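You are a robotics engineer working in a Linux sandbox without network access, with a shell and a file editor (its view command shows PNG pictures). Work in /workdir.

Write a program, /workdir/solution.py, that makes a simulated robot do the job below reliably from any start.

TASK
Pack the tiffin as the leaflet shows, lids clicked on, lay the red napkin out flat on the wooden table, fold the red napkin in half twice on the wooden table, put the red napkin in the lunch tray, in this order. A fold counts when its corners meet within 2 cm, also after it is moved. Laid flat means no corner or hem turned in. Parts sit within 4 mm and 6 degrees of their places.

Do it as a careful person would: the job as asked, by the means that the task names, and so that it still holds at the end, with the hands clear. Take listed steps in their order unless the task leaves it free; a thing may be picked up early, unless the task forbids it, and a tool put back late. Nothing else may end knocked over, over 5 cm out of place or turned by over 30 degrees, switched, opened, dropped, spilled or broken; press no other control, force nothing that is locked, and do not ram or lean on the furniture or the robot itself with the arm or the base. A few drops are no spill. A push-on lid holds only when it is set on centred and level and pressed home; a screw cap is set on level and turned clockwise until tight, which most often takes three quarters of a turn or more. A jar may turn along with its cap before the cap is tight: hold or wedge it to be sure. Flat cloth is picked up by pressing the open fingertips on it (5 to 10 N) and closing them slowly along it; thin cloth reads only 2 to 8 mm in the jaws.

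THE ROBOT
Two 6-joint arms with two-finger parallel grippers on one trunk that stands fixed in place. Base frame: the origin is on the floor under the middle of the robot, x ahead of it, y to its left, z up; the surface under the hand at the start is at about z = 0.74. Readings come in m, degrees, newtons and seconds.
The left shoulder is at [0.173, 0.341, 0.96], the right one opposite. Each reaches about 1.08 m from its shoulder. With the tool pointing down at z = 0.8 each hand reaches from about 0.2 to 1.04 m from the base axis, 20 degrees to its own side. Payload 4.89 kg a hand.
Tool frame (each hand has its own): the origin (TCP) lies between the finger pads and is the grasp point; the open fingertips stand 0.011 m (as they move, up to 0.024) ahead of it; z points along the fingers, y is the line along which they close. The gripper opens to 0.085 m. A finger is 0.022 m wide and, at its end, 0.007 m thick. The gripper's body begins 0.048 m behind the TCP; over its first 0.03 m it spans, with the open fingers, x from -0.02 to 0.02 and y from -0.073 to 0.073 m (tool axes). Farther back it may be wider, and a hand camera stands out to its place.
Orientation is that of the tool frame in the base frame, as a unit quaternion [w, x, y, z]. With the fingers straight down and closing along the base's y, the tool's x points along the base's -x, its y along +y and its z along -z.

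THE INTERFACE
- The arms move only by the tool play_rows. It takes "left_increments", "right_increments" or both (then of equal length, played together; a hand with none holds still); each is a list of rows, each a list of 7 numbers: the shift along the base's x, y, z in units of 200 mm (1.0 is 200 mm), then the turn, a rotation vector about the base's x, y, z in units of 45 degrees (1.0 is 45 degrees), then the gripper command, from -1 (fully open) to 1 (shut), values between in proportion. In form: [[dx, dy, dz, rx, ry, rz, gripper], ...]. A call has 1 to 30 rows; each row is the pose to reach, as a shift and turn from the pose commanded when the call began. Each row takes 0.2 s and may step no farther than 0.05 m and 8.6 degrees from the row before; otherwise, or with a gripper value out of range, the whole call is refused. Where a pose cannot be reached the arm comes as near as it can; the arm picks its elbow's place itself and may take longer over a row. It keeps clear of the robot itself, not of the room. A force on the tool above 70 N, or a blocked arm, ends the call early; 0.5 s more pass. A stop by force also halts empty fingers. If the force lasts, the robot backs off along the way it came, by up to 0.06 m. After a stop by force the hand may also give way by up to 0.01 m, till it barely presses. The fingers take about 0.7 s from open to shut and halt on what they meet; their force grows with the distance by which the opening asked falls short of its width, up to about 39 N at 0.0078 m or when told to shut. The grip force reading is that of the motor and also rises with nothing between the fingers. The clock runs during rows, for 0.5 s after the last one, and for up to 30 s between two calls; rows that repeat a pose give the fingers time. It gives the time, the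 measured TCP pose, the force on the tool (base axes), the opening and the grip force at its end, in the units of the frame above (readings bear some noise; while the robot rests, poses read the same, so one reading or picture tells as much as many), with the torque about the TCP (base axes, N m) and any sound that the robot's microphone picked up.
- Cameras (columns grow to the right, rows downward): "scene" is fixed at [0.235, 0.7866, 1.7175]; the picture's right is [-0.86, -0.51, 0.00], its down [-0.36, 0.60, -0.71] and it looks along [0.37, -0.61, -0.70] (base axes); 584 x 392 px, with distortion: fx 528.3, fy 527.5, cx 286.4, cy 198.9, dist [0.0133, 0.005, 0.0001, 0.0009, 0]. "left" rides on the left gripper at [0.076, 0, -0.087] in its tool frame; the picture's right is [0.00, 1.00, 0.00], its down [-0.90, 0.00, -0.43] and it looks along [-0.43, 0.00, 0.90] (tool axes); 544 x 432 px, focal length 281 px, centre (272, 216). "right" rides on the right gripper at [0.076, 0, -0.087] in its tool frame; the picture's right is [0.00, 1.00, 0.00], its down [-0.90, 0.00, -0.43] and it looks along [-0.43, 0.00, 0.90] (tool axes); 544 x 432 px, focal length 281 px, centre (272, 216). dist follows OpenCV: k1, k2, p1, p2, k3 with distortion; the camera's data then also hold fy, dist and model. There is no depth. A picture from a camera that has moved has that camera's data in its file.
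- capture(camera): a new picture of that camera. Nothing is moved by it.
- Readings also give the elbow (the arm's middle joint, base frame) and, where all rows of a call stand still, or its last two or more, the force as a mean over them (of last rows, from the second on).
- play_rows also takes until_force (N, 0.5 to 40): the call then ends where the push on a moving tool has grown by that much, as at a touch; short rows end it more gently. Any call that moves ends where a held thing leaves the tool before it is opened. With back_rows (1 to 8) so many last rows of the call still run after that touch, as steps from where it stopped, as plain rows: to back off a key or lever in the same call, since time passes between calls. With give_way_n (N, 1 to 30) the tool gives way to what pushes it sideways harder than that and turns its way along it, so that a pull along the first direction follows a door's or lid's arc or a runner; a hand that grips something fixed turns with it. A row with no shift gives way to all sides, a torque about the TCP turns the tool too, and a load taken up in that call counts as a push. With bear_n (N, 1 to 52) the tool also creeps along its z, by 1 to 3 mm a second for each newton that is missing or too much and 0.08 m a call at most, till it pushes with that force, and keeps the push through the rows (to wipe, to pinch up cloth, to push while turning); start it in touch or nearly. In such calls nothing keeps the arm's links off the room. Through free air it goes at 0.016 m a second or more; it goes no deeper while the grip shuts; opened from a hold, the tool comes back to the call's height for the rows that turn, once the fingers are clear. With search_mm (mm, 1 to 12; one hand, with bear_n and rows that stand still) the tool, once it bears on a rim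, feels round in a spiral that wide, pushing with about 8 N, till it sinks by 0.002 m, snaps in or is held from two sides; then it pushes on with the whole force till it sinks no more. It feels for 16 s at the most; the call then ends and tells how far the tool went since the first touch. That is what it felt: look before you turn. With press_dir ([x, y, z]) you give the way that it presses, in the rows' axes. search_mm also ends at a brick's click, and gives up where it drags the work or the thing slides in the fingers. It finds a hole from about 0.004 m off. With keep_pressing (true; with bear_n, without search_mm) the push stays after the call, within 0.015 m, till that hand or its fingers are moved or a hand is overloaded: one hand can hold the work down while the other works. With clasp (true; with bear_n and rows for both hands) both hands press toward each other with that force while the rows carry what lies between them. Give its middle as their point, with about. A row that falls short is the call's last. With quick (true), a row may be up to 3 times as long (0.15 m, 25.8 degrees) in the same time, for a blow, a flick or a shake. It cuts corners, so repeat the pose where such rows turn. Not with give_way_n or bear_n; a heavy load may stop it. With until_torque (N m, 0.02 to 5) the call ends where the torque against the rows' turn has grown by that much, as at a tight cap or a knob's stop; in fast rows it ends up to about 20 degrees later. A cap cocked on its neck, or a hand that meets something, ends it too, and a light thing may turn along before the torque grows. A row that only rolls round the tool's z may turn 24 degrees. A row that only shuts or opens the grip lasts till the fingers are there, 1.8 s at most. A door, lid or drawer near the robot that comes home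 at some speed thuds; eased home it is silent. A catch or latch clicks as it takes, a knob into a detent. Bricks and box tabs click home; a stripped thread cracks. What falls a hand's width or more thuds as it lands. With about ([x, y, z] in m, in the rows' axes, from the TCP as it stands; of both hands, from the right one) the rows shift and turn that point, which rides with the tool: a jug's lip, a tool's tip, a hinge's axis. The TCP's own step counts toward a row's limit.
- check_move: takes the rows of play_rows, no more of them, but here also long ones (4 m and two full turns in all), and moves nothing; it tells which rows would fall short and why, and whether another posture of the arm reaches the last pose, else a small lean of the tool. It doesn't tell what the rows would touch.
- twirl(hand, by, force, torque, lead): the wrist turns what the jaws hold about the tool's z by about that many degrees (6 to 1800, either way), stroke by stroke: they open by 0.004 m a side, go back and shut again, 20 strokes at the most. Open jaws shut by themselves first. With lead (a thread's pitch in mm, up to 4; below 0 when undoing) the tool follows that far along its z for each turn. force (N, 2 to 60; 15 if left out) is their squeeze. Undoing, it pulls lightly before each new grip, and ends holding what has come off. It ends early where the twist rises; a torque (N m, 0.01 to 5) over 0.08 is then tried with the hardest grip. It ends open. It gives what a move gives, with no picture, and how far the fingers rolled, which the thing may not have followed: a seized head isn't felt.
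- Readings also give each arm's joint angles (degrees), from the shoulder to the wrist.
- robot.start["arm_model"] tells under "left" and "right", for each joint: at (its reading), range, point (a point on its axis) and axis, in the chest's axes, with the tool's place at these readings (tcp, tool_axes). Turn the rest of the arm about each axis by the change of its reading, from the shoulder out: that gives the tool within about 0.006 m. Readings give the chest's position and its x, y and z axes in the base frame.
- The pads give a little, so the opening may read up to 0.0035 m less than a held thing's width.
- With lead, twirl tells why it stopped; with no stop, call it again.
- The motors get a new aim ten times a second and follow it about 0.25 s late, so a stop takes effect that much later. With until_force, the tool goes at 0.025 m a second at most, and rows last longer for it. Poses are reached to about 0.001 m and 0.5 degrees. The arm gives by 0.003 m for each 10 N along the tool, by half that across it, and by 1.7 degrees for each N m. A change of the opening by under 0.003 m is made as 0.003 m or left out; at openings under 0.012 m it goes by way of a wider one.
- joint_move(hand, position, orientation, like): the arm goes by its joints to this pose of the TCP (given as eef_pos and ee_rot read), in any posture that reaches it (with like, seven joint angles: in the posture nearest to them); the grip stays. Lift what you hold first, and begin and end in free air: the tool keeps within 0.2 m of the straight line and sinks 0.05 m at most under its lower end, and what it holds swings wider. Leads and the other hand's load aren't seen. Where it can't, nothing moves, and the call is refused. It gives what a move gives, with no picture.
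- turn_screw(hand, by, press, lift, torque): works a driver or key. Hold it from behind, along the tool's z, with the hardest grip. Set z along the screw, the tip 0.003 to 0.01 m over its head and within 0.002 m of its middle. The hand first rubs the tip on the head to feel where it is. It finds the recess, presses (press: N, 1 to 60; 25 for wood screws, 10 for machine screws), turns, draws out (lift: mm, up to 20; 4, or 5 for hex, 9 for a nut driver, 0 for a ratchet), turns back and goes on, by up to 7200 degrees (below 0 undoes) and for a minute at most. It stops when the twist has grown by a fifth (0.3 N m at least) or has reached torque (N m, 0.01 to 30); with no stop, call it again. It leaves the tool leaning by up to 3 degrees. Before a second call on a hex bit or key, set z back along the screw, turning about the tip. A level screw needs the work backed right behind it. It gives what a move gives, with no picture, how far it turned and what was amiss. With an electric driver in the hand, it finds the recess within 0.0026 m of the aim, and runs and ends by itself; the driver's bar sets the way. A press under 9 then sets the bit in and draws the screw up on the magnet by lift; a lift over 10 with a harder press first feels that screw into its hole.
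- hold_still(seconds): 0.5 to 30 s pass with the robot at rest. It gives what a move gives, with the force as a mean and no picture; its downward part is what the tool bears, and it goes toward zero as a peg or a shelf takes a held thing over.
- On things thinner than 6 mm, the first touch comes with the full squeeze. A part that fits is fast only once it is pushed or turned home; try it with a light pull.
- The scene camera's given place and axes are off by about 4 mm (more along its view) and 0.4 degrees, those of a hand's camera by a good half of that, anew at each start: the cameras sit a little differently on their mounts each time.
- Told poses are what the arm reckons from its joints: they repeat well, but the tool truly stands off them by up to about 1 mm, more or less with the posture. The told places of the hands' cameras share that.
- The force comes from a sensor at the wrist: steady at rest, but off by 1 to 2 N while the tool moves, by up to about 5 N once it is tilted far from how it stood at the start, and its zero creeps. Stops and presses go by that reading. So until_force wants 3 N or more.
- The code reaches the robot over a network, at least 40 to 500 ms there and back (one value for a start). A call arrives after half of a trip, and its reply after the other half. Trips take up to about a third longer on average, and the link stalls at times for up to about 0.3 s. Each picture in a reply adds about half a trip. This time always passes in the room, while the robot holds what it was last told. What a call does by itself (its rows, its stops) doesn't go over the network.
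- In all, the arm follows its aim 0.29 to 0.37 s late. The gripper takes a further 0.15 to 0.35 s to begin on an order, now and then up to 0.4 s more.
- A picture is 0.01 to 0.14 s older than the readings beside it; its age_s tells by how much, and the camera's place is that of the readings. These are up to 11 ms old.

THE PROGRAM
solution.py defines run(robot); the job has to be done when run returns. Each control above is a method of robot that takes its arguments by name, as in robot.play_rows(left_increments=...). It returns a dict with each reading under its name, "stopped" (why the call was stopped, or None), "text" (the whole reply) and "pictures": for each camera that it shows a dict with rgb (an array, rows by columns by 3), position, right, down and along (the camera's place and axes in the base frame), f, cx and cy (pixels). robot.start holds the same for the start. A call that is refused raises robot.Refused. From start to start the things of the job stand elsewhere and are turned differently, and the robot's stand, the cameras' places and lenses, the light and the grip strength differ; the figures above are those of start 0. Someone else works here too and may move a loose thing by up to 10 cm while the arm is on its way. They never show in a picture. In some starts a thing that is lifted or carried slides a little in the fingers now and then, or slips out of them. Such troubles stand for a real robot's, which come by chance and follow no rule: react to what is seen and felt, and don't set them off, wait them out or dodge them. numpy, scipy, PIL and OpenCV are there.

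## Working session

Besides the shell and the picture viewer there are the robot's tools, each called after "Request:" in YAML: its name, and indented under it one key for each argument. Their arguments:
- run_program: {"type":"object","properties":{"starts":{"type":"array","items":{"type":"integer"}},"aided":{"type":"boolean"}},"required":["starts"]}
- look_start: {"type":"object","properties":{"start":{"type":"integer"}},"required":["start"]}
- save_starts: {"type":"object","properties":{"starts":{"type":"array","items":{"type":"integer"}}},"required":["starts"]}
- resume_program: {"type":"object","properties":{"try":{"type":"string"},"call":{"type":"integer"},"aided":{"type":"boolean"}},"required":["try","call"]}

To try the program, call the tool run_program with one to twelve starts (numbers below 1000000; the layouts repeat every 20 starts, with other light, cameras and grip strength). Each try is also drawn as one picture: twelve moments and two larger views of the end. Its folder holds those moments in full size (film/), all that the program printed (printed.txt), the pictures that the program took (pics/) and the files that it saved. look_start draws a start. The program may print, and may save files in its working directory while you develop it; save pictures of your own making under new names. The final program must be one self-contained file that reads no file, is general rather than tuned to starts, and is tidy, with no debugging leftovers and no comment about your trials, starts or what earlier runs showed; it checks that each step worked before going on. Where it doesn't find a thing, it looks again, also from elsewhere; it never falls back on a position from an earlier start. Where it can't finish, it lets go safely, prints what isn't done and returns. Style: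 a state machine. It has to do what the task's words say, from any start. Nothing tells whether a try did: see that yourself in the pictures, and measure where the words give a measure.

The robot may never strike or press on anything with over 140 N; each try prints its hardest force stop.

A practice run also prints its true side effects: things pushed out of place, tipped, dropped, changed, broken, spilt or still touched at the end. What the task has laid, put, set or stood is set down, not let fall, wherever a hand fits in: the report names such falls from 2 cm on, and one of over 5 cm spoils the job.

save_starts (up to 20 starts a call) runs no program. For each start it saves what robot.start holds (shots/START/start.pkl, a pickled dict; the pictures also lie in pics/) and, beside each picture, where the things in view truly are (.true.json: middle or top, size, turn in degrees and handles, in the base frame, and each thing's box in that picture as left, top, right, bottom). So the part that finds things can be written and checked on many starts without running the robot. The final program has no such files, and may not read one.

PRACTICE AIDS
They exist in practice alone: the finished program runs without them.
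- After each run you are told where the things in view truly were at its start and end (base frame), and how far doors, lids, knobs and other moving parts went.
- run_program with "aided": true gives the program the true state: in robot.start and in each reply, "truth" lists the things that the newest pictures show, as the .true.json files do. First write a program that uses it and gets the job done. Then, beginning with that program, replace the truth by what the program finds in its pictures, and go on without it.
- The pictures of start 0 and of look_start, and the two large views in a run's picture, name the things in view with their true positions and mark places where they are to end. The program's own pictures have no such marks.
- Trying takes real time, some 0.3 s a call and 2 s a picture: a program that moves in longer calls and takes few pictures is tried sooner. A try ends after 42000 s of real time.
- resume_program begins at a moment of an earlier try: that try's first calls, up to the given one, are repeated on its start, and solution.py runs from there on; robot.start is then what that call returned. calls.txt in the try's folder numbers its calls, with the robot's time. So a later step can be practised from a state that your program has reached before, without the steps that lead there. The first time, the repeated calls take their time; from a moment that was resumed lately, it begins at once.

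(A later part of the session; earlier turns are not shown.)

```bash
cd /workdir && cmp solution.py runs/112_start299/solution.py && echo same && cp solution.py dev/solution_112.py && wc -l solution.py && ls runs | tail -14 && ls runs/112_start305 && sed -n 1,80p solution.py
```

```text
same
1994 solution.py
110_start290
111_start288
112_start299
112_start300
112_start301
112_start302
112_start303
112_start304
112_start305
112_start306
112_start307
112_start308
112_start309
112_start310
calls.txt
film
film.png
pics
printed.txt
solution.py
"""Packs the tiffin, lays the napkin out flat, folds it twice and puts it in the tray.

Lengths are in metres and in the base frame, angles in degrees, forces in newtons.
"""
import collections
import contextlib
import enum
import itertools
from dataclasses import dataclass, replace
from typing import Callable

import cv2
import numpy as np
from scipy import ndimage
from scipy.optimize import least_squares
from scipy.spatial.transform import Rotation

LEFT, RIGHT = 'left', 'right'
TABLE = 0.740
BOARD = TABLE + 0.008
OPEN = 0.085
WRIST = 0.24    # from the TCP back to the wrist
UP = np.array([0.0, 0.0, 1.0])
ARM_BASES = {LEFT: np.array([0.06, 0.42]), RIGHT: np.array([0.06, -0.42])}


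class Trouble(Exception):
    """A step did not work out."""


# ---------------------------------------------------------------- geometry

def at(point, z):
    return np.array([point[0], point[1], z], float)


def length(vector):
    return float(np.linalg.norm(vector))


def unit(vector):
    return np.asarray(vector, float) / max(length(vector), 1e-9)


def heading(vector):
    return float(np.degrees(np.arctan2(vector[1], vector[0])))


def slant(vector):
    """The angle between a unit vector and the vertical."""
    return float(np.degrees(np.arccos(min(vector[2], 1.0))))


def toward(angle):
    return np.array([np.cos(np.radians(angle)), np.sin(np.radians(angle)), 0.0])


def turn(axis, angle):
    return Rotation.from_rotvec(unit(axis) * angle, degrees=True)


def swing(start, end, most=180.0):
    """The shortest turn that takes one unit vector to another, or so many degrees of it."""
    return turn(np.cross(start, end), min(most, np.degrees(np.arccos(np.clip(start @ end, -1, 1)))))


def down(yaw=0.0):
    """Fingers straight down; at yaw 0 they close along y and the camera is on the robot's side."""
    return turn(UP, yaw) * turn([0, 1, 0], 180)


def tip_length(gap):
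    """How far the fingertips stand ahead of the TCP at this opening."""
    return float(np.interp(gap, [0, 0.02, 0.04, 0.06, 0.073, OPEN], [0.024, 0.024, 0.0228, 0.0193, 0.0158, 0.011]))


def stretch(hand, point):
    """How far a point lies beyond the easy reach of a hand that points straight down."""
    return max(0.0, length(point[:2] - ARM_BASES[hand]) - 0.84)
```

```bash
cd /workdir && grep -n -i -E "open\(|pickle|truth|start [0-9]|trial|debug|imwrite|\.save\(|earlier run|TODO" solution.py | head -20; for s in 300 302 304 305 310; do echo "== $s"; cat runs/112_start$s/printed.txt; done
```

```text
522:        def errors(trial):
524:                view.remount(trial[:6])
525:            found = [softened(misses(view, Disc.of(trial[6:]), traced)) / 2 for view, traced in traces]
526:            return np.concatenate(found + [trial[:6] / spread, [(trial[8] - height) / 0.0005]])
== 300
While putting a part in the tiffin: the tiffin lid is not between the fingers
== 302
While putting a part in the tiffin: the cooling ring is not between the fingers
== 304
While putting a part in the tiffin: the cooling ring is not between the fingers
== 305
== 310
While standing the bottom tin level: the bottom tin slipped out of the fingers
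```

View /workdir/runs/112_start305/film.png

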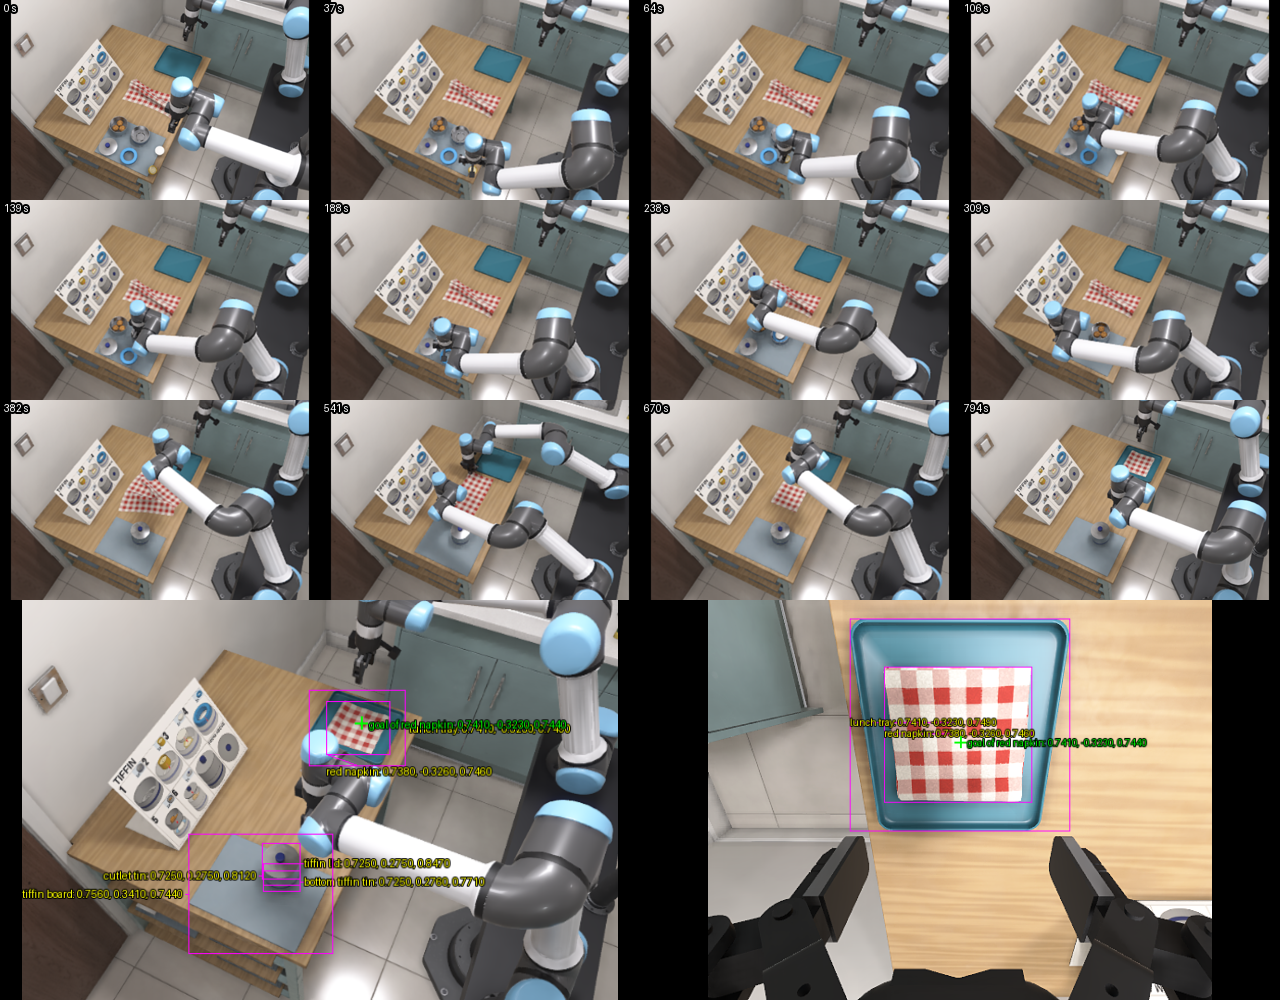

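View /workdir/runs/112_start310/film.png

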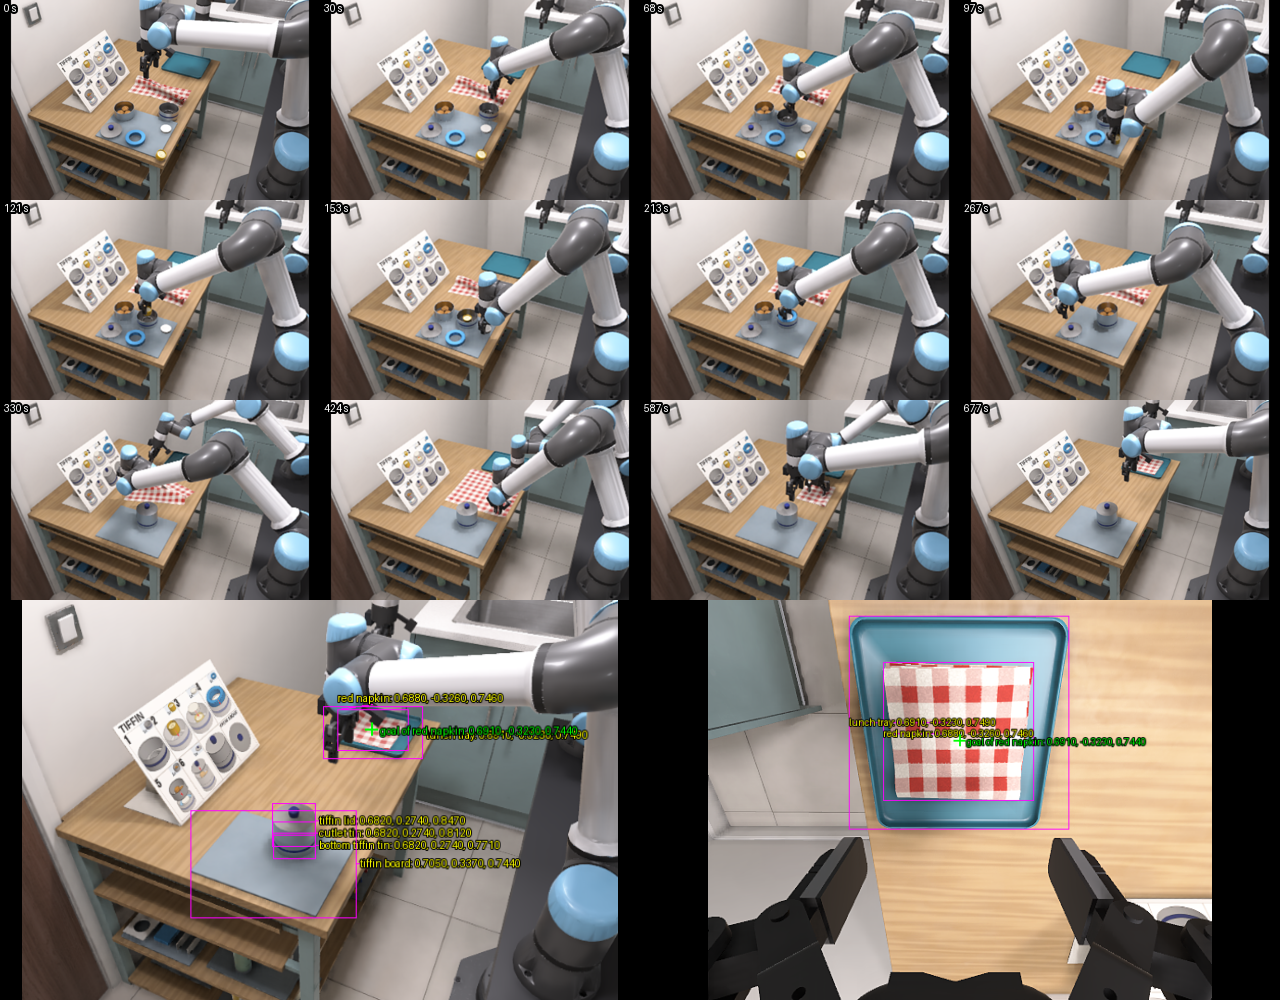

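Request:
run_program:
  starts: [311,312,313,314,315,316,317,318,319,320,321,322]

```text
start 311: the program ran to its end; ended at 735 s after 381 calls; force stops 0; side effects: none; picture: runs/113_start311/film.png
truly, at the start (base frame, m): bottom tiffin tin middle [0.577, 0.217, 0.771], turned -87.0 degrees; mini mayo tub middle [0.472, 0.372, 0.762], turned -89.0 degrees; cooling ring middle [0.575, 0.349, 0.758], turned -87.0 degrees; cutlet tin middle [0.715, 0.224, 0.773], turned -87.0 degrees; white tub lid middle [0.438, 0.252, 0.754], turned 176.0 degrees; tiffin lid middle [0.708, 0.354, 0.765], turned -87.0 degrees; red napkin middle [0.634, -0.043, 0.754], its own corners [[0.801, 0.041, 0.741], [0.794, -0.138, 0.744], [0.469, -0.128, 0.741], [0.473, 0.037, 0.742]], 40% lying open; wooden table top [0.793, -0.045, 0.74], turned -90.0 degrees; lunch tray top [0.591, -0.373, 0.744], turned -90.0 degrees; lunch tray middle [0.591, -0.373, 0.749], turned -90.0 degrees; tiffin board middle [0.604, 0.282, 0.744], turned -87.0 degrees
truly, at the end (base frame, m): bottom tiffin tin middle [0.578, 0.216, 0.771], turned -87.0 degrees; cutlet tin middle [0.579, 0.217, 0.812], turned -88.0 degrees; tiffin lid middle [0.579, 0.217, 0.847], turned -85.0 degrees; red napkin middle [0.588, -0.375, 0.746], its own corners [[0.509, -0.463, 0.747], [0.5, -0.461, 0.745], [0.501, -0.459, 0.746], [0.506, -0.458, 0.747]], 27% lying open; wooden table top [0.793, -0.045, 0.74], turned -90.0 degrees; lunch tray top [0.591, -0.373, 0.744], turned -90.0 degrees; lunch tray middle [0.591, -0.373, 0.749], turned -90.0 degrees; tiffin board middle [0.604, 0.282, 0.744], turned -87.0 degrees

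start 312: the program ran to its end; ended at 798 s after 416 calls; force stops 0; side effects: none; picture: runs/113_start312/film.png
truly, at the start (base frame, m): bottom tiffin tin middle [0.626, 0.319, 0.771], turned -90.0 degrees; mini mayo tub middle [0.482, 0.408, 0.76], turned -43.0 degrees; cooling ring middle [0.631, 0.451, 0.758], turned -90.0 degrees; cutlet tin middle [0.764, 0.319, 0.773], turned -90.0 degrees; white tub lid middle [0.526, 0.333, 0.755], turned -90.0 degrees; tiffin lid middle [0.764, 0.449, 0.765], turned -90.0 degrees; red napkin middle [0.684, 0.057, 0.754], its own corners [[0.851, 0.141, 0.741], [0.844, -0.039, 0.744], [0.519, -0.028, 0.741], [0.523, 0.137, 0.742]], 40% lying open; wooden table top [0.842, 0.055, 0.74], turned -90.0 degrees; lunch tray top [0.641, -0.273, 0.744], turned -90.0 degrees; lunch tray middle [0.641, -0.273, 0.749], turned -90.0 degrees; tiffin board middle [0.656, 0.383, 0.744], turned -90.0 degrees
truly, at the end (base frame, m): bottom tiffin tin middle [0.627, 0.319, 0.771], turned -90.0 degrees; cutlet tin middle [0.627, 0.318, 0.812], turned -87.0 degrees; tiffin lid middle [0.627, 0.318, 0.847], turned -90.0 degrees; red napkin middle [0.639, -0.275, 0.746], its own corners [[0.561, -0.365, 0.748], [0.55, -0.361, 0.745], [0.552, -0.361, 0.746], [0.556, -0.359, 0.748]], 26% lying open; wooden table top [0.842, 0.055, 0.74], turned -90.0 degrees; lunch tray top [0.641, -0.273, 0.744], turned -90.0 degrees; lunch tray middle [0.641, -0.273, 0.749], turned -90.0 degrees; tiffin board middle [0.656, 0.383, 0.744], turned -90.0 degrees
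While putting a part in the tiffin: the cutlet tin is not between the fingers
While putting a part in the tiffin: the cutlet tin slipped out of the fingers

start 313: the program ran to its end; ended at 640 s after 360 calls; force stops 0; side effects: none; picture: runs/113_start313/film.png
truly, at the start (base frame, m): bottom tiffin tin middle [0.576, 0.219, 0.771], turned -90.0 degrees; mini mayo tub middle [0.432, 0.317, 0.76], turned -93.0 degrees; cooling ring middle [0.581, 0.351, 0.758], turned -90.0 degrees; cutlet tin middle [0.714, 0.219, 0.773], turned -90.0 degrees; white tub lid middle [0.464, 0.175, 0.755], turned -19.0 degrees; tiffin lid middle [0.714, 0.349, 0.765], turned -90.0 degrees; red napkin middle [0.634, -0.043, 0.754], its own corners [[0.801, 0.041, 0.741], [0.794, -0.139, 0.744], [0.469, -0.128, 0.741], [0.473, 0.037, 0.742]], 40% lying open; lunch tray top [0.577, -0.374, 0.744], turned -90.0 degrees; tiffin board middle [0.606, 0.283, 0.744], turned -90.0 degrees; lunch tray middle [0.577, -0.374, 0.749], turned -90.0 degrees
truly, at the end (base frame, m): bottom tiffin tin middle [0.576, 0.219, 0.771], turned -90.0 degrees; cutlet tin middle [0.576, 0.219, 0.812], turned -90.0 degrees; tiffin lid middle [0.576, 0.219, 0.847], turned -90.0 degrees; red napkin middle [0.578, -0.376, 0.746], its own corners [[0.496, -0.463, 0.748], [0.493, -0.464, 0.745], [0.492, -0.462, 0.745], [0.494, -0.462, 0.748]], 26% lying open; wooden table top [0.792, -0.045, 0.74], turned -90.0 degrees; lunch tray top [0.577, -0.374, 0.744], turned -90.0 degrees; lunch tray middle [0.577, -0.374, 0.749], turned -90.0 degrees; tiffin board middle [0.606, 0.283, 0.744], turned -90.0 degrees

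start 314: the program ran to its end; ended at 730 s after 376 calls; force stops 0; side effects: none; picture: runs/113_start314/film.png
truly, at the start (base frame, m): bottom tiffin tin middle [0.676, 0.269, 0.771], turned -90.0 degrees; mini mayo tub middle [0.549, 0.452, 0.762], turned -115.0 degrees; cooling ring middle [0.681, 0.401, 0.758], turned -90.0 degrees; cutlet tin middle [0.814, 0.269, 0.773], turned -90.0 degrees; white tub lid middle [0.582, 0.325, 0.755], turned 83.0 degrees; tiffin lid middle [0.814, 0.399, 0.765], turned -90.0 degrees; red napkin middle [0.734, 0.007, 0.754], its own corners [[0.901, 0.091, 0.741], [0.894, -0.089, 0.744], [0.569, -0.078, 0.741], [0.573, 0.087, 0.742]], 40% lying open; wooden table top [0.892, 0.005, 0.74], turned -90.0 degrees; lunch tray top [0.691, -0.323, 0.744], turned -90.0 degrees; tiffin board middle [0.706, 0.333, 0.744], turned -90.0 degrees; lunch tray middle [0.691, -0.323, 0.749], turned -90.0 degrees; tiffin leaflet middle [1.081, 0.125, 0.873], turned -90.0 degrees
truly, at the end (base frame, m): bottom tiffin tin middle [0.677, 0.269, 0.771], turned -90.0 degrees; cutlet tin middle [0.677, 0.268, 0.812], turned -90.0 degrees; tiffin lid middle [0.677, 0.268, 0.847], turned -90.0 degrees; red napkin middle [0.687, -0.327, 0.746], its own corners [[0.607, -0.412, 0.748], [0.6, -0.413, 0.745], [0.598, -0.41, 0.745], [0.602, -0.408, 0.747]], 26% lying open; wooden table top [0.892, 0.005, 0.74], turned -90.0 degrees; lunch tray top [0.691, -0.323, 0.744], turned -90.0 degrees; lunch tray middle [0.691, -0.323, 0.749], turned -90.0 degrees; tiffin board middle [0.706, 0.333, 0.744], turned -90.0 degrees
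While putting a part in the tiffin: the tiffin lid slipped out of the fingers

start 315: the program ran to its end; ended at 801 s after 395 calls; force stops 0; side effects: none; picture: runs/113_start315/film.png
truly, at the start (base frame, m): bottom tiffin tin middle [0.576, 0.169, 0.771], turned -90.0 degrees; mini mayo tub middle [0.438, 0.098, 0.759], turned -68.0 degrees; cooling ring middle [0.581, 0.301, 0.758], turned -90.0 degrees; cutlet tin middle [0.714, 0.169, 0.773], turned -90.0 degrees; white tub lid middle [0.478, 0.334, 0.755], turned 176.0 degrees; tiffin lid middle [0.714, 0.299, 0.765], turned -90.0 degrees; red napkin middle [0.634, -0.093, 0.754], its own corners [[0.801, -0.009, 0.741], [0.794, -0.188, 0.744], [0.469, -0.178, 0.741], [0.473, -0.013, 0.742]], 40% lying open; wooden table top [0.793, -0.095, 0.74], turned -90.0 degrees; lunch tray top [0.591, -0.423, 0.744], turned -90.0 degrees; tiffin board middle [0.606, 0.233, 0.744], turned -90.0 degrees; lunch tray middle [0.591, -0.423, 0.749], turned -90.0 degrees; tiffin leaflet middle [0.981, 0.025, 0.873], turned -90.0 degrees
truly, at the end (base frame, m): bottom tiffin tin middle [0.576, 0.169, 0.771], turned -90.0 degrees; cutlet tin middle [0.575, 0.169, 0.812], turned -90.0 degrees; tiffin lid middle [0.575, 0.169, 0.847], turned -90.0 degrees; red napkin middle [0.594, -0.427, 0.746], its own corners [[0.511, -0.513, 0.748], [0.509, -0.516, 0.745], [0.507, -0.513, 0.745], [0.509, -0.511, 0.748]], 26% lying open; wooden table top [0.793, -0.095, 0.74], turned -90.0 degrees; lunch tray top [0.591, -0.423, 0.744], turned -90.0 degrees; lunch tray middle [0.591, -0.423, 0.749], turned -90.0 degrees; tiffin board middle [0.606, 0.233, 0.744], turned -90.0 degrees
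While putting a part in the tiffin: the mayo tub does not go into its place
While putting a part in the tiffin: the tiffin lid slipped out of the fingers

start 316: the program ran to its end; ended at 677 s after 367 calls; force stops 0; side effects: none; picture: runs/113_start316/film.png
truly, at the start (base frame, m): bottom tiffin tin middle [0.599, 0.126, 0.771], turned -49.0 degrees; mini mayo tub middle [0.543, 0.335, 0.762], turned -146.0 degrees; cooling ring middle [0.681, 0.301, 0.758], turned -90.0 degrees; cutlet tin middle [0.814, 0.169, 0.773], turned -90.0 degrees; white tub lid middle [0.556, 0.25, 0.755], turned 65.0 degrees; tiffin lid middle [0.814, 0.299, 0.765], turned -90.0 degrees; red napkin middle [0.734, -0.093, 0.754], its own corners [[0.901, -0.009, 0.741], [0.894, -0.189, 0.744], [0.569, -0.178, 0.741], [0.573, -0.013, 0.742]], 40% lying open; wooden table top [0.892, -0.095, 0.74], turned -90.0 degrees; lunch tray top [0.691, -0.423, 0.744], turned -90.0 degrees; tiffin board middle [0.706, 0.233, 0.744], turned -90.0 degrees; lunch tray middle [0.691, -0.423, 0.749], turned -90.0 degrees
truly, at the end (base frame, m): bottom tiffin tin middle [0.637, 0.181, 0.771], turned -50.0 degrees; cutlet tin middle [0.636, 0.18, 0.812], turned -90.0 degrees; tiffin lid middle [0.636, 0.18, 0.847], turned -90.0 degrees; red napkin middle [0.693, -0.424, 0.746], its own corners [[0.608, -0.509, 0.747], [0.607, -0.509, 0.745], [0.606, -0.508, 0.745], [0.606, -0.507, 0.747]], 26% lying open; wooden table top [0.892, -0.095, 0.74], turned -90.0 degrees; lunch tray top [0.691, -0.423, 0.744], turned -90.0 degrees; lunch tray middle [0.691, -0.423, 0.749], turned -90.0 degrees; tiffin board middle [0.706, 0.233, 0.744], turned -90.0 degrees

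start 317: the program ran to its end; ended at 557 s after 332 calls; force stops 0; side effects: none; picture: runs/113_start317/film.png
truly, at the start (base frame, m): bottom tiffin tin middle [0.676, 0.269, 0.771], turned -90.0 degrees; mini mayo tub middle [0.56, 0.361, 0.762], turned -123.0 degrees; cooling ring middle [0.681, 0.401, 0.758], turned -90.0 degrees; cutlet tin middle [0.814, 0.269, 0.773], turned -90.0 degrees; white tub lid middle [0.566, 0.259, 0.755], turned -45.0 degrees; tiffin lid middle [0.814, 0.399, 0.765], turned -90.0 degrees; red napkin middle [0.734, 0.007, 0.754], its own corners [[0.901, 0.091, 0.741], [0.894, -0.088, 0.744], [0.569, -0.078, 0.741], [0.573, 0.087, 0.742]], 40% lying open; wooden table top [0.892, 0.005, 0.74], turned -90.0 degrees; lunch tray top [0.691, -0.323, 0.744], turned -90.0 degrees; lunch tray middle [0.691, -0.323, 0.749], turned -90.0 degrees; tiffin board middle [0.706, 0.333, 0.744], turned -90.0 degrees
truly, at the end (base frame, m): bottom tiffin tin middle [0.677, 0.269, 0.771], turned -90.0 degrees; cutlet tin middle [0.676, 0.269, 0.812], turned -90.0 degrees; tiffin lid middle [0.676, 0.269, 0.847], turned -90.0 degrees; red napkin middle [0.689, -0.321, 0.747], its own corners [[0.607, -0.41, 0.747], [0.602, -0.407, 0.745], [0.602, -0.402, 0.746], [0.602, -0.4, 0.748]], 25% lying open; wooden table top [0.892, 0.005, 0.74], turned -90.0 degrees; lunch tray top [0.691, -0.323, 0.744], turned -90.0 degrees; lunch tray middle [0.691, -0.323, 0.749], turned -90.0 degrees; tiffin board middle [0.706, 0.333, 0.744], turned -90.0 degrees

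start 318: the program ran to its end; ended at 685 s after 364 calls; force stops 0; side effects: none; picture: runs/113_start318/film.png
truly, at the start (base frame, m): bottom tiffin tin middle [0.625, 0.214, 0.771], turned -91.0 degrees; mini mayo tub middle [0.501, 0.303, 0.762], turned 57.0 degrees; cooling ring middle [0.632, 0.346, 0.758], turned -91.0 degrees; cutlet tin middle [0.763, 0.212, 0.773], turned -91.0 degrees; white tub lid middle [0.488, 0.162, 0.752], turned -99.0 degrees; tiffin lid middle [0.765, 0.342, 0.765], turned -91.0 degrees; red napkin middle [0.684, -0.043, 0.754], its own corners [[0.851, 0.041, 0.741], [0.844, -0.138, 0.744], [0.519, -0.128, 0.741], [0.523, 0.037, 0.742]], 40% lying open; wooden table top [0.843, -0.045, 0.74], turned -90.0 degrees; lunch tray top [0.641, -0.373, 0.744], turned -90.0 degrees; tiffin board middle [0.656, 0.277, 0.744], turned -91.0 degrees; lunch tray middle [0.641, -0.373, 0.749], turned -90.0 degrees
truly, at the end (base frame, m): bottom tiffin tin middle [0.626, 0.214, 0.771], turned -91.0 degrees; cutlet tin middle [0.626, 0.214, 0.812], turned -91.0 degrees; tiffin lid middle [0.626, 0.214, 0.847], turned -91.0 degrees; red napkin middle [0.643, -0.374, 0.746], its own corners [[0.563, -0.461, 0.748], [0.556, -0.46, 0.745], [0.556, -0.458, 0.746], [0.558, -0.457, 0.748]], 26% lying open; wooden table top [0.843, -0.045, 0.74], turned -90.0 degrees; lunch tray top [0.641, -0.373, 0.744], turned -90.0 degrees; lunch tray middle [0.641, -0.373, 0.749], turned -90.0 degrees; tiffin board middle [0.656, 0.277, 0.744], turned -91.0 degrees

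start 319: the program ran to its end; ended at 742 s after 388 calls; force stops 0; side effects: none; picture: runs/113_start319/film.png
truly, at the start (base frame, m): bottom tiffin tin middle [0.576, 0.169, 0.771], turned -90.0 degrees; mini mayo tub middle [0.449, 0.321, 0.762], turned 167.0 degrees; cooling ring middle [0.581, 0.301, 0.758], turned -90.0 degrees; cutlet tin middle [0.714, 0.169, 0.773], turned -90.0 degrees; white tub lid middle [0.444, 0.11, 0.752], turned -18.0 degrees; tiffin lid middle [0.714, 0.299, 0.765], turned -90.0 degrees; red napkin middle [0.634, -0.093, 0.754], its own corners [[0.801, -0.009, 0.741], [0.794, -0.188, 0.744], [0.469, -0.178, 0.741], [0.473, -0.013, 0.742]], 40% lying open; wooden table top [0.793, -0.095, 0.74], turned -90.0 degrees; lunch tray top [0.591, -0.423, 0.744], turned -90.0 degrees; tiffin board middle [0.606, 0.233, 0.744], turned -90.0 degrees; lunch tray middle [0.591, -0.423, 0.749], turned -90.0 degrees
truly, at the end (base frame, m): red napkin middle [0.595, -0.426, 0.746], its own corners [[0.512, -0.514, 0.748], [0.511, -0.516, 0.745], [0.511, -0.513, 0.746], [0.51, -0.511, 0.748]], 26% lying open; wooden table top [0.793, -0.095, 0.74], turned -90.0 degrees; lunch tray top [0.591, -0.423, 0.744], turned -90.0 degrees; lunch tray middle [0.591, -0.423, 0.749], turned -90.0 degrees; tiffin board middle [0.606, 0.233, 0.744], turned -90.0 degrees

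start 320: the program ran to its end; ended at 730 s after 376 calls; force stops 0; side effects: none; picture: runs/113_start320/film.png
truly, at the start (base frame, m): bottom tiffin tin middle [0.676, 0.269, 0.771], turned -90.0 degrees; mini mayo tub middle [0.575, 0.343, 0.762], turned 104.0 degrees; cooling ring middle [0.681, 0.401, 0.758], turned -90.0 degrees; cutlet tin middle [0.814, 0.269, 0.773], turned -90.0 degrees; white tub lid middle [0.556, 0.26, 0.755], turned -48.0 degrees; tiffin lid middle [0.814, 0.399, 0.765], turned -90.0 degrees; red napkin middle [0.734, 0.007, 0.754], its own corners [[0.901, 0.091, 0.741], [0.894, -0.089, 0.744], [0.569, -0.078, 0.741], [0.573, 0.087, 0.742]], 40% lying open; wooden table top [0.892, 0.005, 0.74], turned -90.0 degrees; lunch tray top [0.665, -0.324, 0.744], turned -89.0 degrees; tiffin board middle [0.706, 0.333, 0.744], turned -90.0 degrees; lunch tray middle [0.665, -0.324, 0.749], turned -89.0 degrees
truly, at the end (base frame, m): bottom tiffin tin middle [0.676, 0.269, 0.771], turned -90.0 degrees; cutlet tin middle [0.675, 0.269, 0.812], turned -89.0 degrees; tiffin lid middle [0.675, 0.269, 0.847], turned -90.0 degrees; red napkin middle [0.667, -0.33, 0.746], its own corners [[0.585, -0.417, 0.748], [0.583, -0.42, 0.745], [0.583, -0.417, 0.746], [0.582, -0.416, 0.748]], 26% lying open; wooden table top [0.892, 0.005, 0.74], turned -90.0 degrees; lunch tray top [0.665, -0.324, 0.744], turned -89.0 degrees; lunch tray middle [0.665, -0.324, 0.749], turned -89.0 degrees; tiffin board middle [0.706, 0.333, 0.744], turned -90.0 degrees
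While putting a part in the tiffin: the mayo tub slipped out of the fingers

start 321: the program ran to its end; ended at 611 s after 351 calls; force stops 0; side effects: none; picture: runs/113_start321/film.png
truly, at the start (base frame, m): bottom tiffin tin middle [0.576, 0.119, 0.771], turned -90.0 degrees; mini mayo tub middle [0.446, 0.218, 0.762], turned -34.0 degrees; cooling ring middle [0.581, 0.251, 0.758], turned -90.0 degrees; cutlet tin middle [0.714, 0.119, 0.773], turned -90.0 degrees; white tub lid middle [0.471, 0.113, 0.755], turned 20.0 degrees; tiffin lid middle [0.714, 0.249, 0.765], turned -90.0 degrees; red napkin middle [0.634, -0.143, 0.754], its own corners [[0.801, -0.059, 0.741], [0.794, -0.238, 0.744], [0.469, -0.228, 0.741], [0.473, -0.063, 0.742]], 40% lying open; wooden table top [0.793, -0.145, 0.74], turned -90.0 degrees; lunch tray top [0.591, -0.473, 0.744], turned -90.0 degrees; tiffin board middle [0.606, 0.183, 0.744], turned -90.0 degrees; lunch tray middle [0.591, -0.473, 0.749], turned -90.0 degrees
truly, at the end (base frame, m): bottom tiffin tin middle [0.577, 0.119, 0.771], turned -90.0 degrees; cutlet tin middle [0.576, 0.118, 0.812], turned -90.0 degrees; tiffin lid middle [0.576, 0.118, 0.847], turned -90.0 degrees; red napkin middle [0.588, -0.475, 0.746], its own corners [[0.51, -0.562, 0.748], [0.5, -0.562, 0.745], [0.504, -0.56, 0.746], [0.503, -0.561, 0.748]], 26% lying open; wooden table top [0.793, -0.145, 0.74], turned -90.0 degrees; lunch tray top [0.591, -0.473, 0.744], turned -90.0 degrees; lunch tray middle [0.591, -0.473, 0.749], turned -90.0 degrees; tiffin board middle [0.606, 0.183, 0.744], turned -90.0 degrees

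start 322: the program ran to its end; ended at 731 s after 350 calls; force stops 0; side effects: none; picture: runs/113_start322/film.png
truly, at the start (base frame, m): bottom tiffin tin middle [0.626, 0.169, 0.771], turned -90.0 degrees; mini mayo tub middle [0.539, 0.349, 0.762], turned -172.0 degrees; cooling ring middle [0.631, 0.301, 0.758], turned -90.0 degrees; cutlet tin middle [0.764, 0.169, 0.773], turned -90.0 degrees; white tub lid middle [0.492, 0.264, 0.755], turned -20.0 degrees; tiffin lid middle [0.764, 0.299, 0.765], turned -90.0 degrees; red napkin middle [0.684, -0.093, 0.754], its own corners [[0.851, -0.009, 0.741], [0.844, -0.188, 0.744], [0.519, -0.178, 0.741], [0.523, -0.013, 0.742]], 40% lying open; lunch tray top [0.641, -0.423, 0.744], turned -90.0 degrees; lunch tray middle [0.641, -0.423, 0.749], turned -90.0 degrees; tiffin board middle [0.656, 0.233, 0.744], turned -90.0 degrees
truly, at the end (base frame, m): bottom tiffin tin middle [0.627, 0.169, 0.771], turned -90.0 degrees; cutlet tin middle [0.627, 0.169, 0.812], turned -90.0 degrees; tiffin lid middle [0.627, 0.169, 0.847], turned -90.0 degrees; red napkin middle [0.64, -0.428, 0.746], its own corners [[0.559, -0.514, 0.749], [0.554, -0.514, 0.745], [0.553, -0.511, 0.745], [0.556, -0.511, 0.748]], 25% lying open; wooden table top [0.843, -0.095, 0.74], turned -90.0 degrees; lunch tray top [0.641, -0.423, 0.744], turned -90.0 degrees; lunch tray middle [0.641, -0.423, 0.749], turned -90.0 degrees; tiffin board middle [0.656, 0.233, 0.744], turned -90.0 degrees
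```

View /workdir/runs/113_start319/film.png

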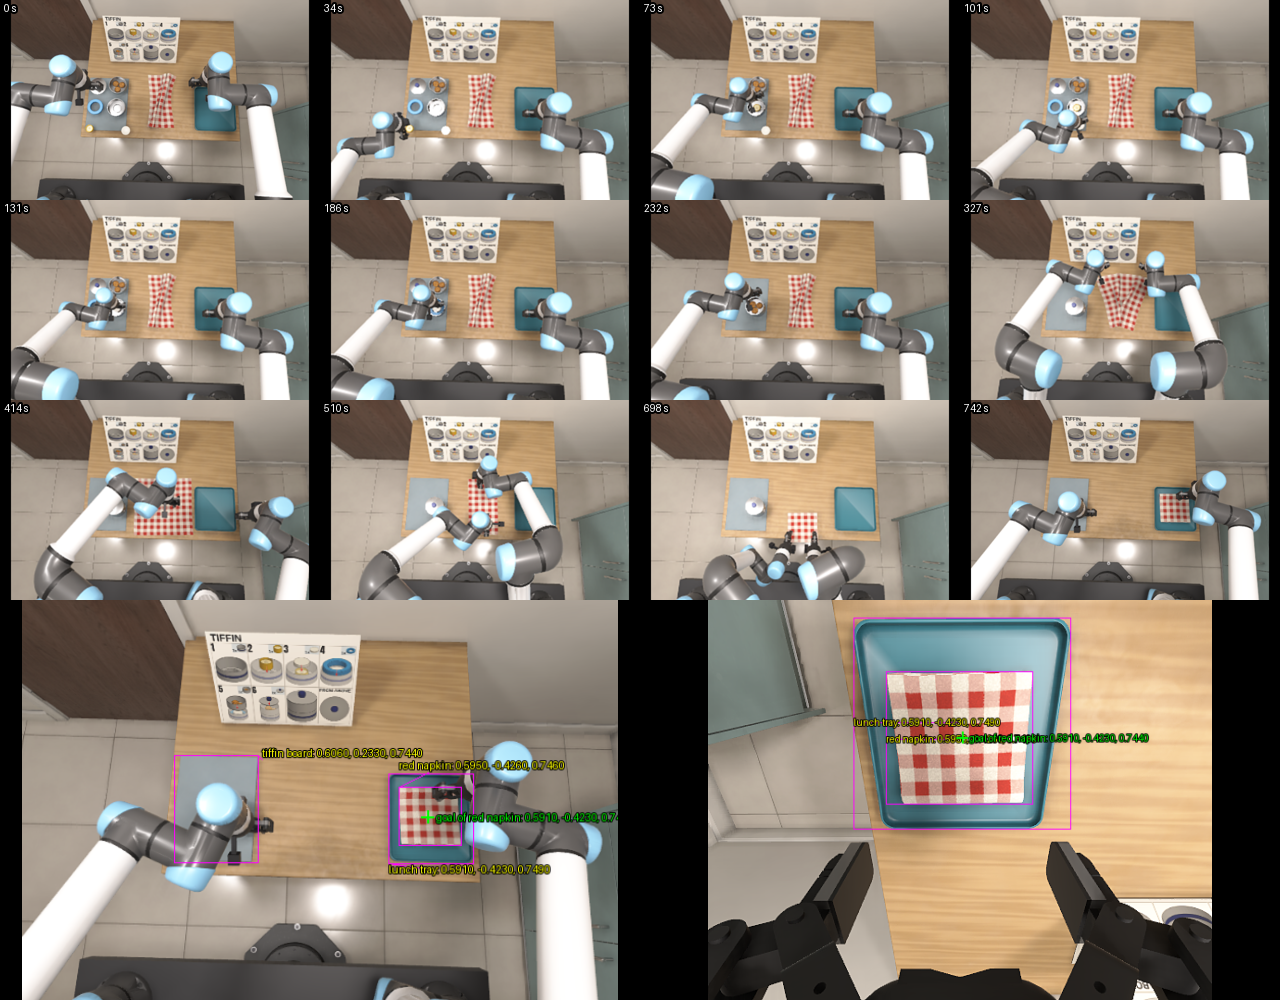

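View /workdir/runs/113_start316/film.png

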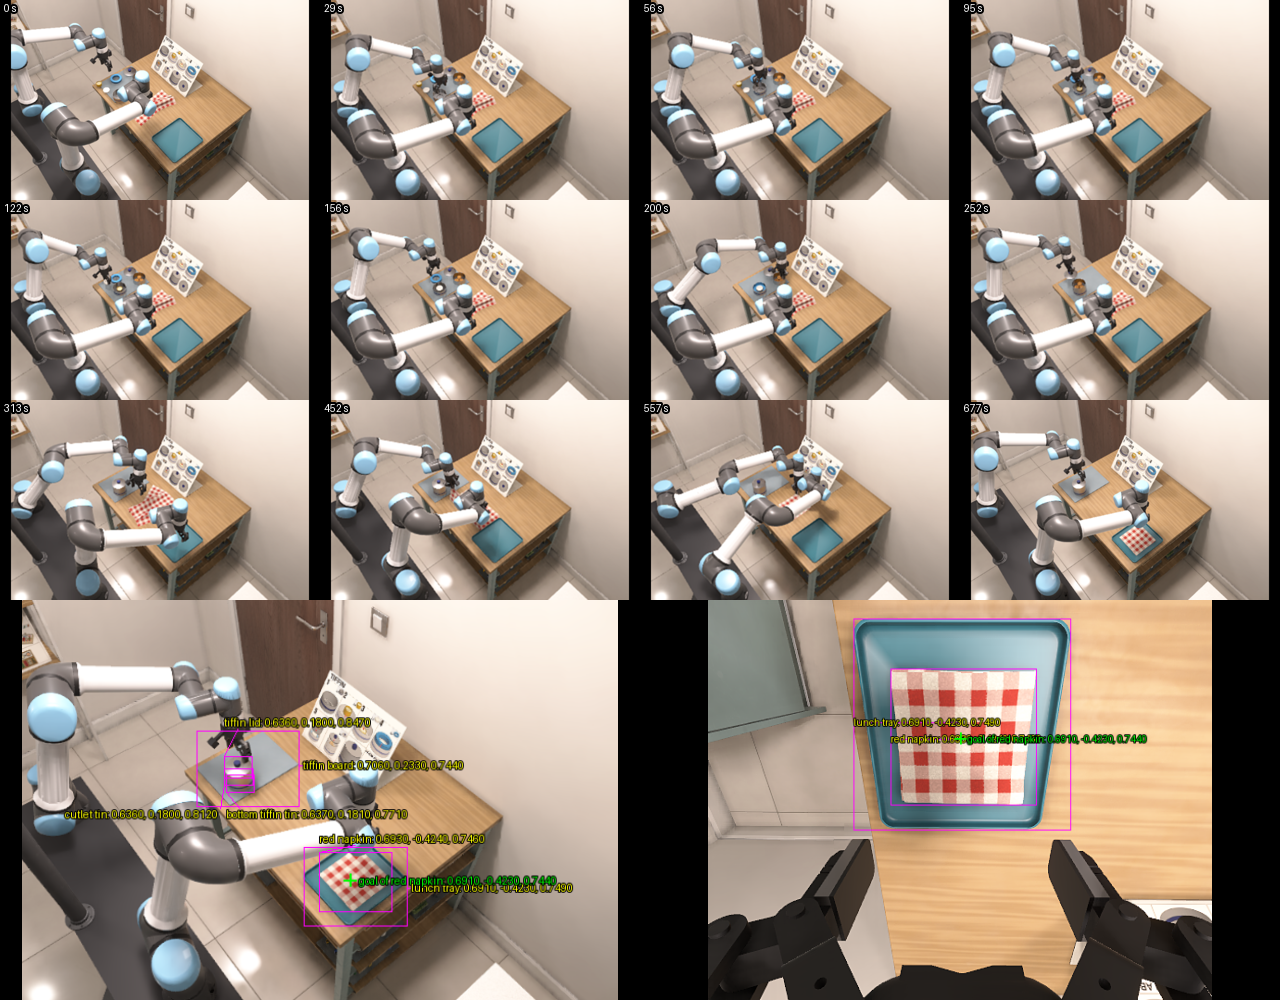

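```bash
cd /workdir && for s in 312 315 319 320; do echo "== $s"; ls runs/113_start$s/pics | grep png | tr '\n' ' '; echo; done; head -5 runs/113_start319/calls.txt | cut -c1-250; for s in $(seq 311 322); do echo "== $s: $(grep -i -c click runs/113_start$s/calls.txt) clicks, $(grep -i -c thud runs/113_start$s/calls.txt) thuds"; done; grep -n -i "click" solution.py
```

```text
== 312
000_left.png 000_right.png 000_scene.png 003_left.png 006_left.png 008_left.png 011_left.png 013_left.png 016_left.png 018_left.png 021_left.png 023_left.png 026_left.png 031_left.png 042_left.png 045_left.png 049_left.png 054_left.png 058_left.png 064_left.png 067_left.png 068_left.png 070_left.png 073_left.png 078_left.png 085_left.png 089_left.png 095_left.png 097_left.png 098_left.png 107_left.png 109_left.png 114_left.png 118_left.png 122_left.png 127_left.png 129_left.png 130_left.png 132_left.png 135_left.png 138_left.png 143_left.png 145_left.png 147_left.png 150_left.png 152_left.png 154_left.png 157_left.png 159_left.png 161_left.png 163_left.png 167_left.png 176_left.png 178_left.png 180_left.png 183_left.png 185_left.png 187_left.png 189_left.png 192_left.png 194_left.png 196_left.png 198_left.png 201_left.png 204_left.png 208_left.png 215_left.png 217_left.png 220_left.png 222_left.png 226_left.png 231_left.png 237_left.png 239_left.png 248_right.png 250_right.png 252_left.png 254_left.png 257_left.png 260_left.png 269_left.png 271_left.png 274_left.png 296_left.png 298_left.png 301_left.png 310_left.png 312_left.png 315_left.png 323_left.png 325_left.png 328_left.png 349_left.png 351_left.png 354_left.png 367_left.png 369_left.png 372_left.png 380_left.png 382_left.png 385_left.png 406_left.png 408_left.png 412_right.png 422_left.png 424_left.png 427_left.png 434_left.png 436_left.png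 440_left.png 453_left.png 454_right.png 466_right.png 
== 315
000_left.png 000_right.png 000_scene.png 003_left.png 006_left.png 008_left.png 011_left.png 013_left.png 016_left.png 018_left.png 021_left.png 023_left.png 028_left.png 040_left.png 043_left.png 047_left.png 052_left.png 060_left.png 062_left.png 065_left.png 067_left.png 070_left.png 072_left.png 073_left.png 076_left.png 078_left.png 083_left.png 091_left.png 094_left.png 100_left.png 103_left.png 104_left.png 112_left.png 115_left.png 119_left.png 124_left.png 127_left.png 132_left.png 134_left.png 135_left.png 138_left.png 140_left.png 144_left.png 148_left.png 155_left.png 158_left.png 160_left.png 162_left.png 167_left.png 176_left.png 178_left.png 180_left.png 183_left.png 185_left.png 187_left.png 189_left.png 192_left.png 194_left.png 196_left.png 201_left.png 205_left.png 212_left.png 214_left.png 221_right.png 224_right.png 226_left.png 228_left.png 230_left.png 233_left.png 243_left.png 245_left.png 249_left.png 270_left.png 272_left.png 275_left.png 284_left.png 286_left.png 289_left.png 296_left.png 298_left.png 302_left.png 326_left.png 328_left.png 331_left.png 344_left.png 346_left.png 349_left.png 357_left.png 359_left.png 362_left.png 383_left.png 385_left.png 390_right.png 399_left.png 401_left.png 405_left.png 413_left.png 415_left.png 418_left.png 432_left.png 433_right.png 445_right.png 
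== 319
000_left.png 000_right.png 000_scene.png 003_left.png 006_left.png 008_left.png 011_left.png 013_left.png 016_left.png 018_left.png 021_left.png 023_left.png 027_left.png 035_left.png 039_left.png 045_left.png 048_left.png 049_left.png 051_left.png 054_left.png 059_left.png 070_left.png 073_left.png 078_left.png 085_left.png 089_left.png 095_left.png 097_left.png 098_left.png 107_left.png 109_left.png 114_left.png 119_left.png 122_left.png 127_left.png 129_left.png 130_left.png 133_left.png 135_left.png 138_left.png 143_left.png 150_left.png 152_left.png 155_left.png 157_left.png 162_left.png 166_left.png 173_left.png 175_left.png 184_right.png 186_right.png 188_left.png 191_left.png 193_left.png 196_left.png 206_left.png 208_left.png 212_left.png 236_left.png 238_left.png 241_left.png 250_left.png 252_left.png 255_left.png 264_left.png 266_left.png 269_left.png 294_left.png 296_left.png 299_left.png 312_left.png 314_left.png 317_left.png 324_left.png 327_left.png 330_left.png 337_left.png 339_left.png 342_left.png 350_left.png 352_left.png 355_left.png 376_left.png 378_left.png 383_right.png 393_left.png 395_left.png 398_left.png 405_left.png 407_left.png 410_left.png 424_left.png 425_right.png 437_right.png 
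== 320
000_left.png 000_right.png 000_scene.png 003_left.png 006_left.png 008_left.png 011_left.png 013_left.png 016_left.png 018_left.png 021_left.png 023_left.png 027_left.png 037_left.png 040_left.png 043_left.png 045_left.png 049_left.png 054_left.png 059_left.png 065_left.png 068_left.png 069_left.png 071_left.png 074_left.png 079_left.png 086_left.png 090_left.png 095_left.png 098_left.png 101_left.png 103_left.png 105_left.png 108_left.png 110_left.png 112_left.png 115_left.png 117_left.png 118_left.png 127_left.png 129_left.png 134_left.png 139_left.png 142_left.png 146_left.png 149_left.png 150_left.png 152_left.png 155_left.png 158_left.png 163_left.png 169_left.png 172_left.png 174_left.png 176_left.png 181_left.png 185_left.png 192_left.png 194_left.png 202_right.png 204_right.png 206_left.png 208_left.png 210_left.png 214_left.png 223_left.png 225_left.png 228_left.png 249_left.png 251_left.png 255_left.png 263_left.png 265_left.png 269_left.png 277_left.png 279_left.png 282_left.png 304_left.png 306_left.png 309_left.png 323_left.png 325_left.png 328_left.png 337_left.png 339_left.png 342_left.png 364_left.png 366_left.png 371_right.png 380_left.png 382_left.png 386_left.png 393_left.png 395_left.png 398_left.png 412_left.png 413_right.png 424_right.png 
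1 1.6 s play_rows
2 3.2 s play_rows
3 3.5 s capture
4 10.7 s play_rows
5 11.0 s capture
== 311: 0 clicks, 0 thuds
== 312: 0 clicks, 0 thuds
== 313: 0 clicks, 0 thuds
== 314: 0 clicks, 0 thuds
== 315: 0 clicks, 0 thuds
== 316: 0 clicks, 0 thuds
== 317: 0 clicks, 0 thuds
== 318: 0 clicks, 0 thuds
== 319: 0 clicks, 0 thuds
== 320: 0 clicks, 0 thuds
== 321: 0 clicks, 0 thuds
== 322: 0 clicks, 0 thuds
685:CLICKS = ('snap', 'click')
1196:    def click(self, part):
1206:            if any(sound in rig.sounds for sound in CLICKS):
1209:        return any(sound in rig.sounds for sound in CLICKS)
1807:    CLICK_LID = 'clicking a lid on'
1869:        return State.CLICK_LID if self.part() in (TUB_LID, LID) else self.part_done()
1892:    def click_lid(self):
1893:        return self.part_done() if self.tiffin.click(self.part()) else State.PUT_PART
```

```bash
cd /workdir && python3 - <<'E'
from PIL import Image, ImageDraw
sets={312:[67,97,129,198,239],315:[60,72,103,134,214],319:[48,97,129,152,175],320:[68,117,149,172,194]}
W,H=326,259
m=Image.new('RGB',(W*5,H*4))
for r,(s,l) in enumerate(sets.items()):
    for c,n in enumerate(l):
        im=Image.open(f'runs/113_start{s}/pics/{n:03d}_left.png').resize((W,H))
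        ImageDraw.Draw(im).text((3,3),f'{s}:{n}',fill=(255,0,255))
        m.paste(im,(c*W,r*H))
m.save('dev/check113.png')
E
cmp solution.py runs/113_start311/solution.py && echo same
```

```text
same
```

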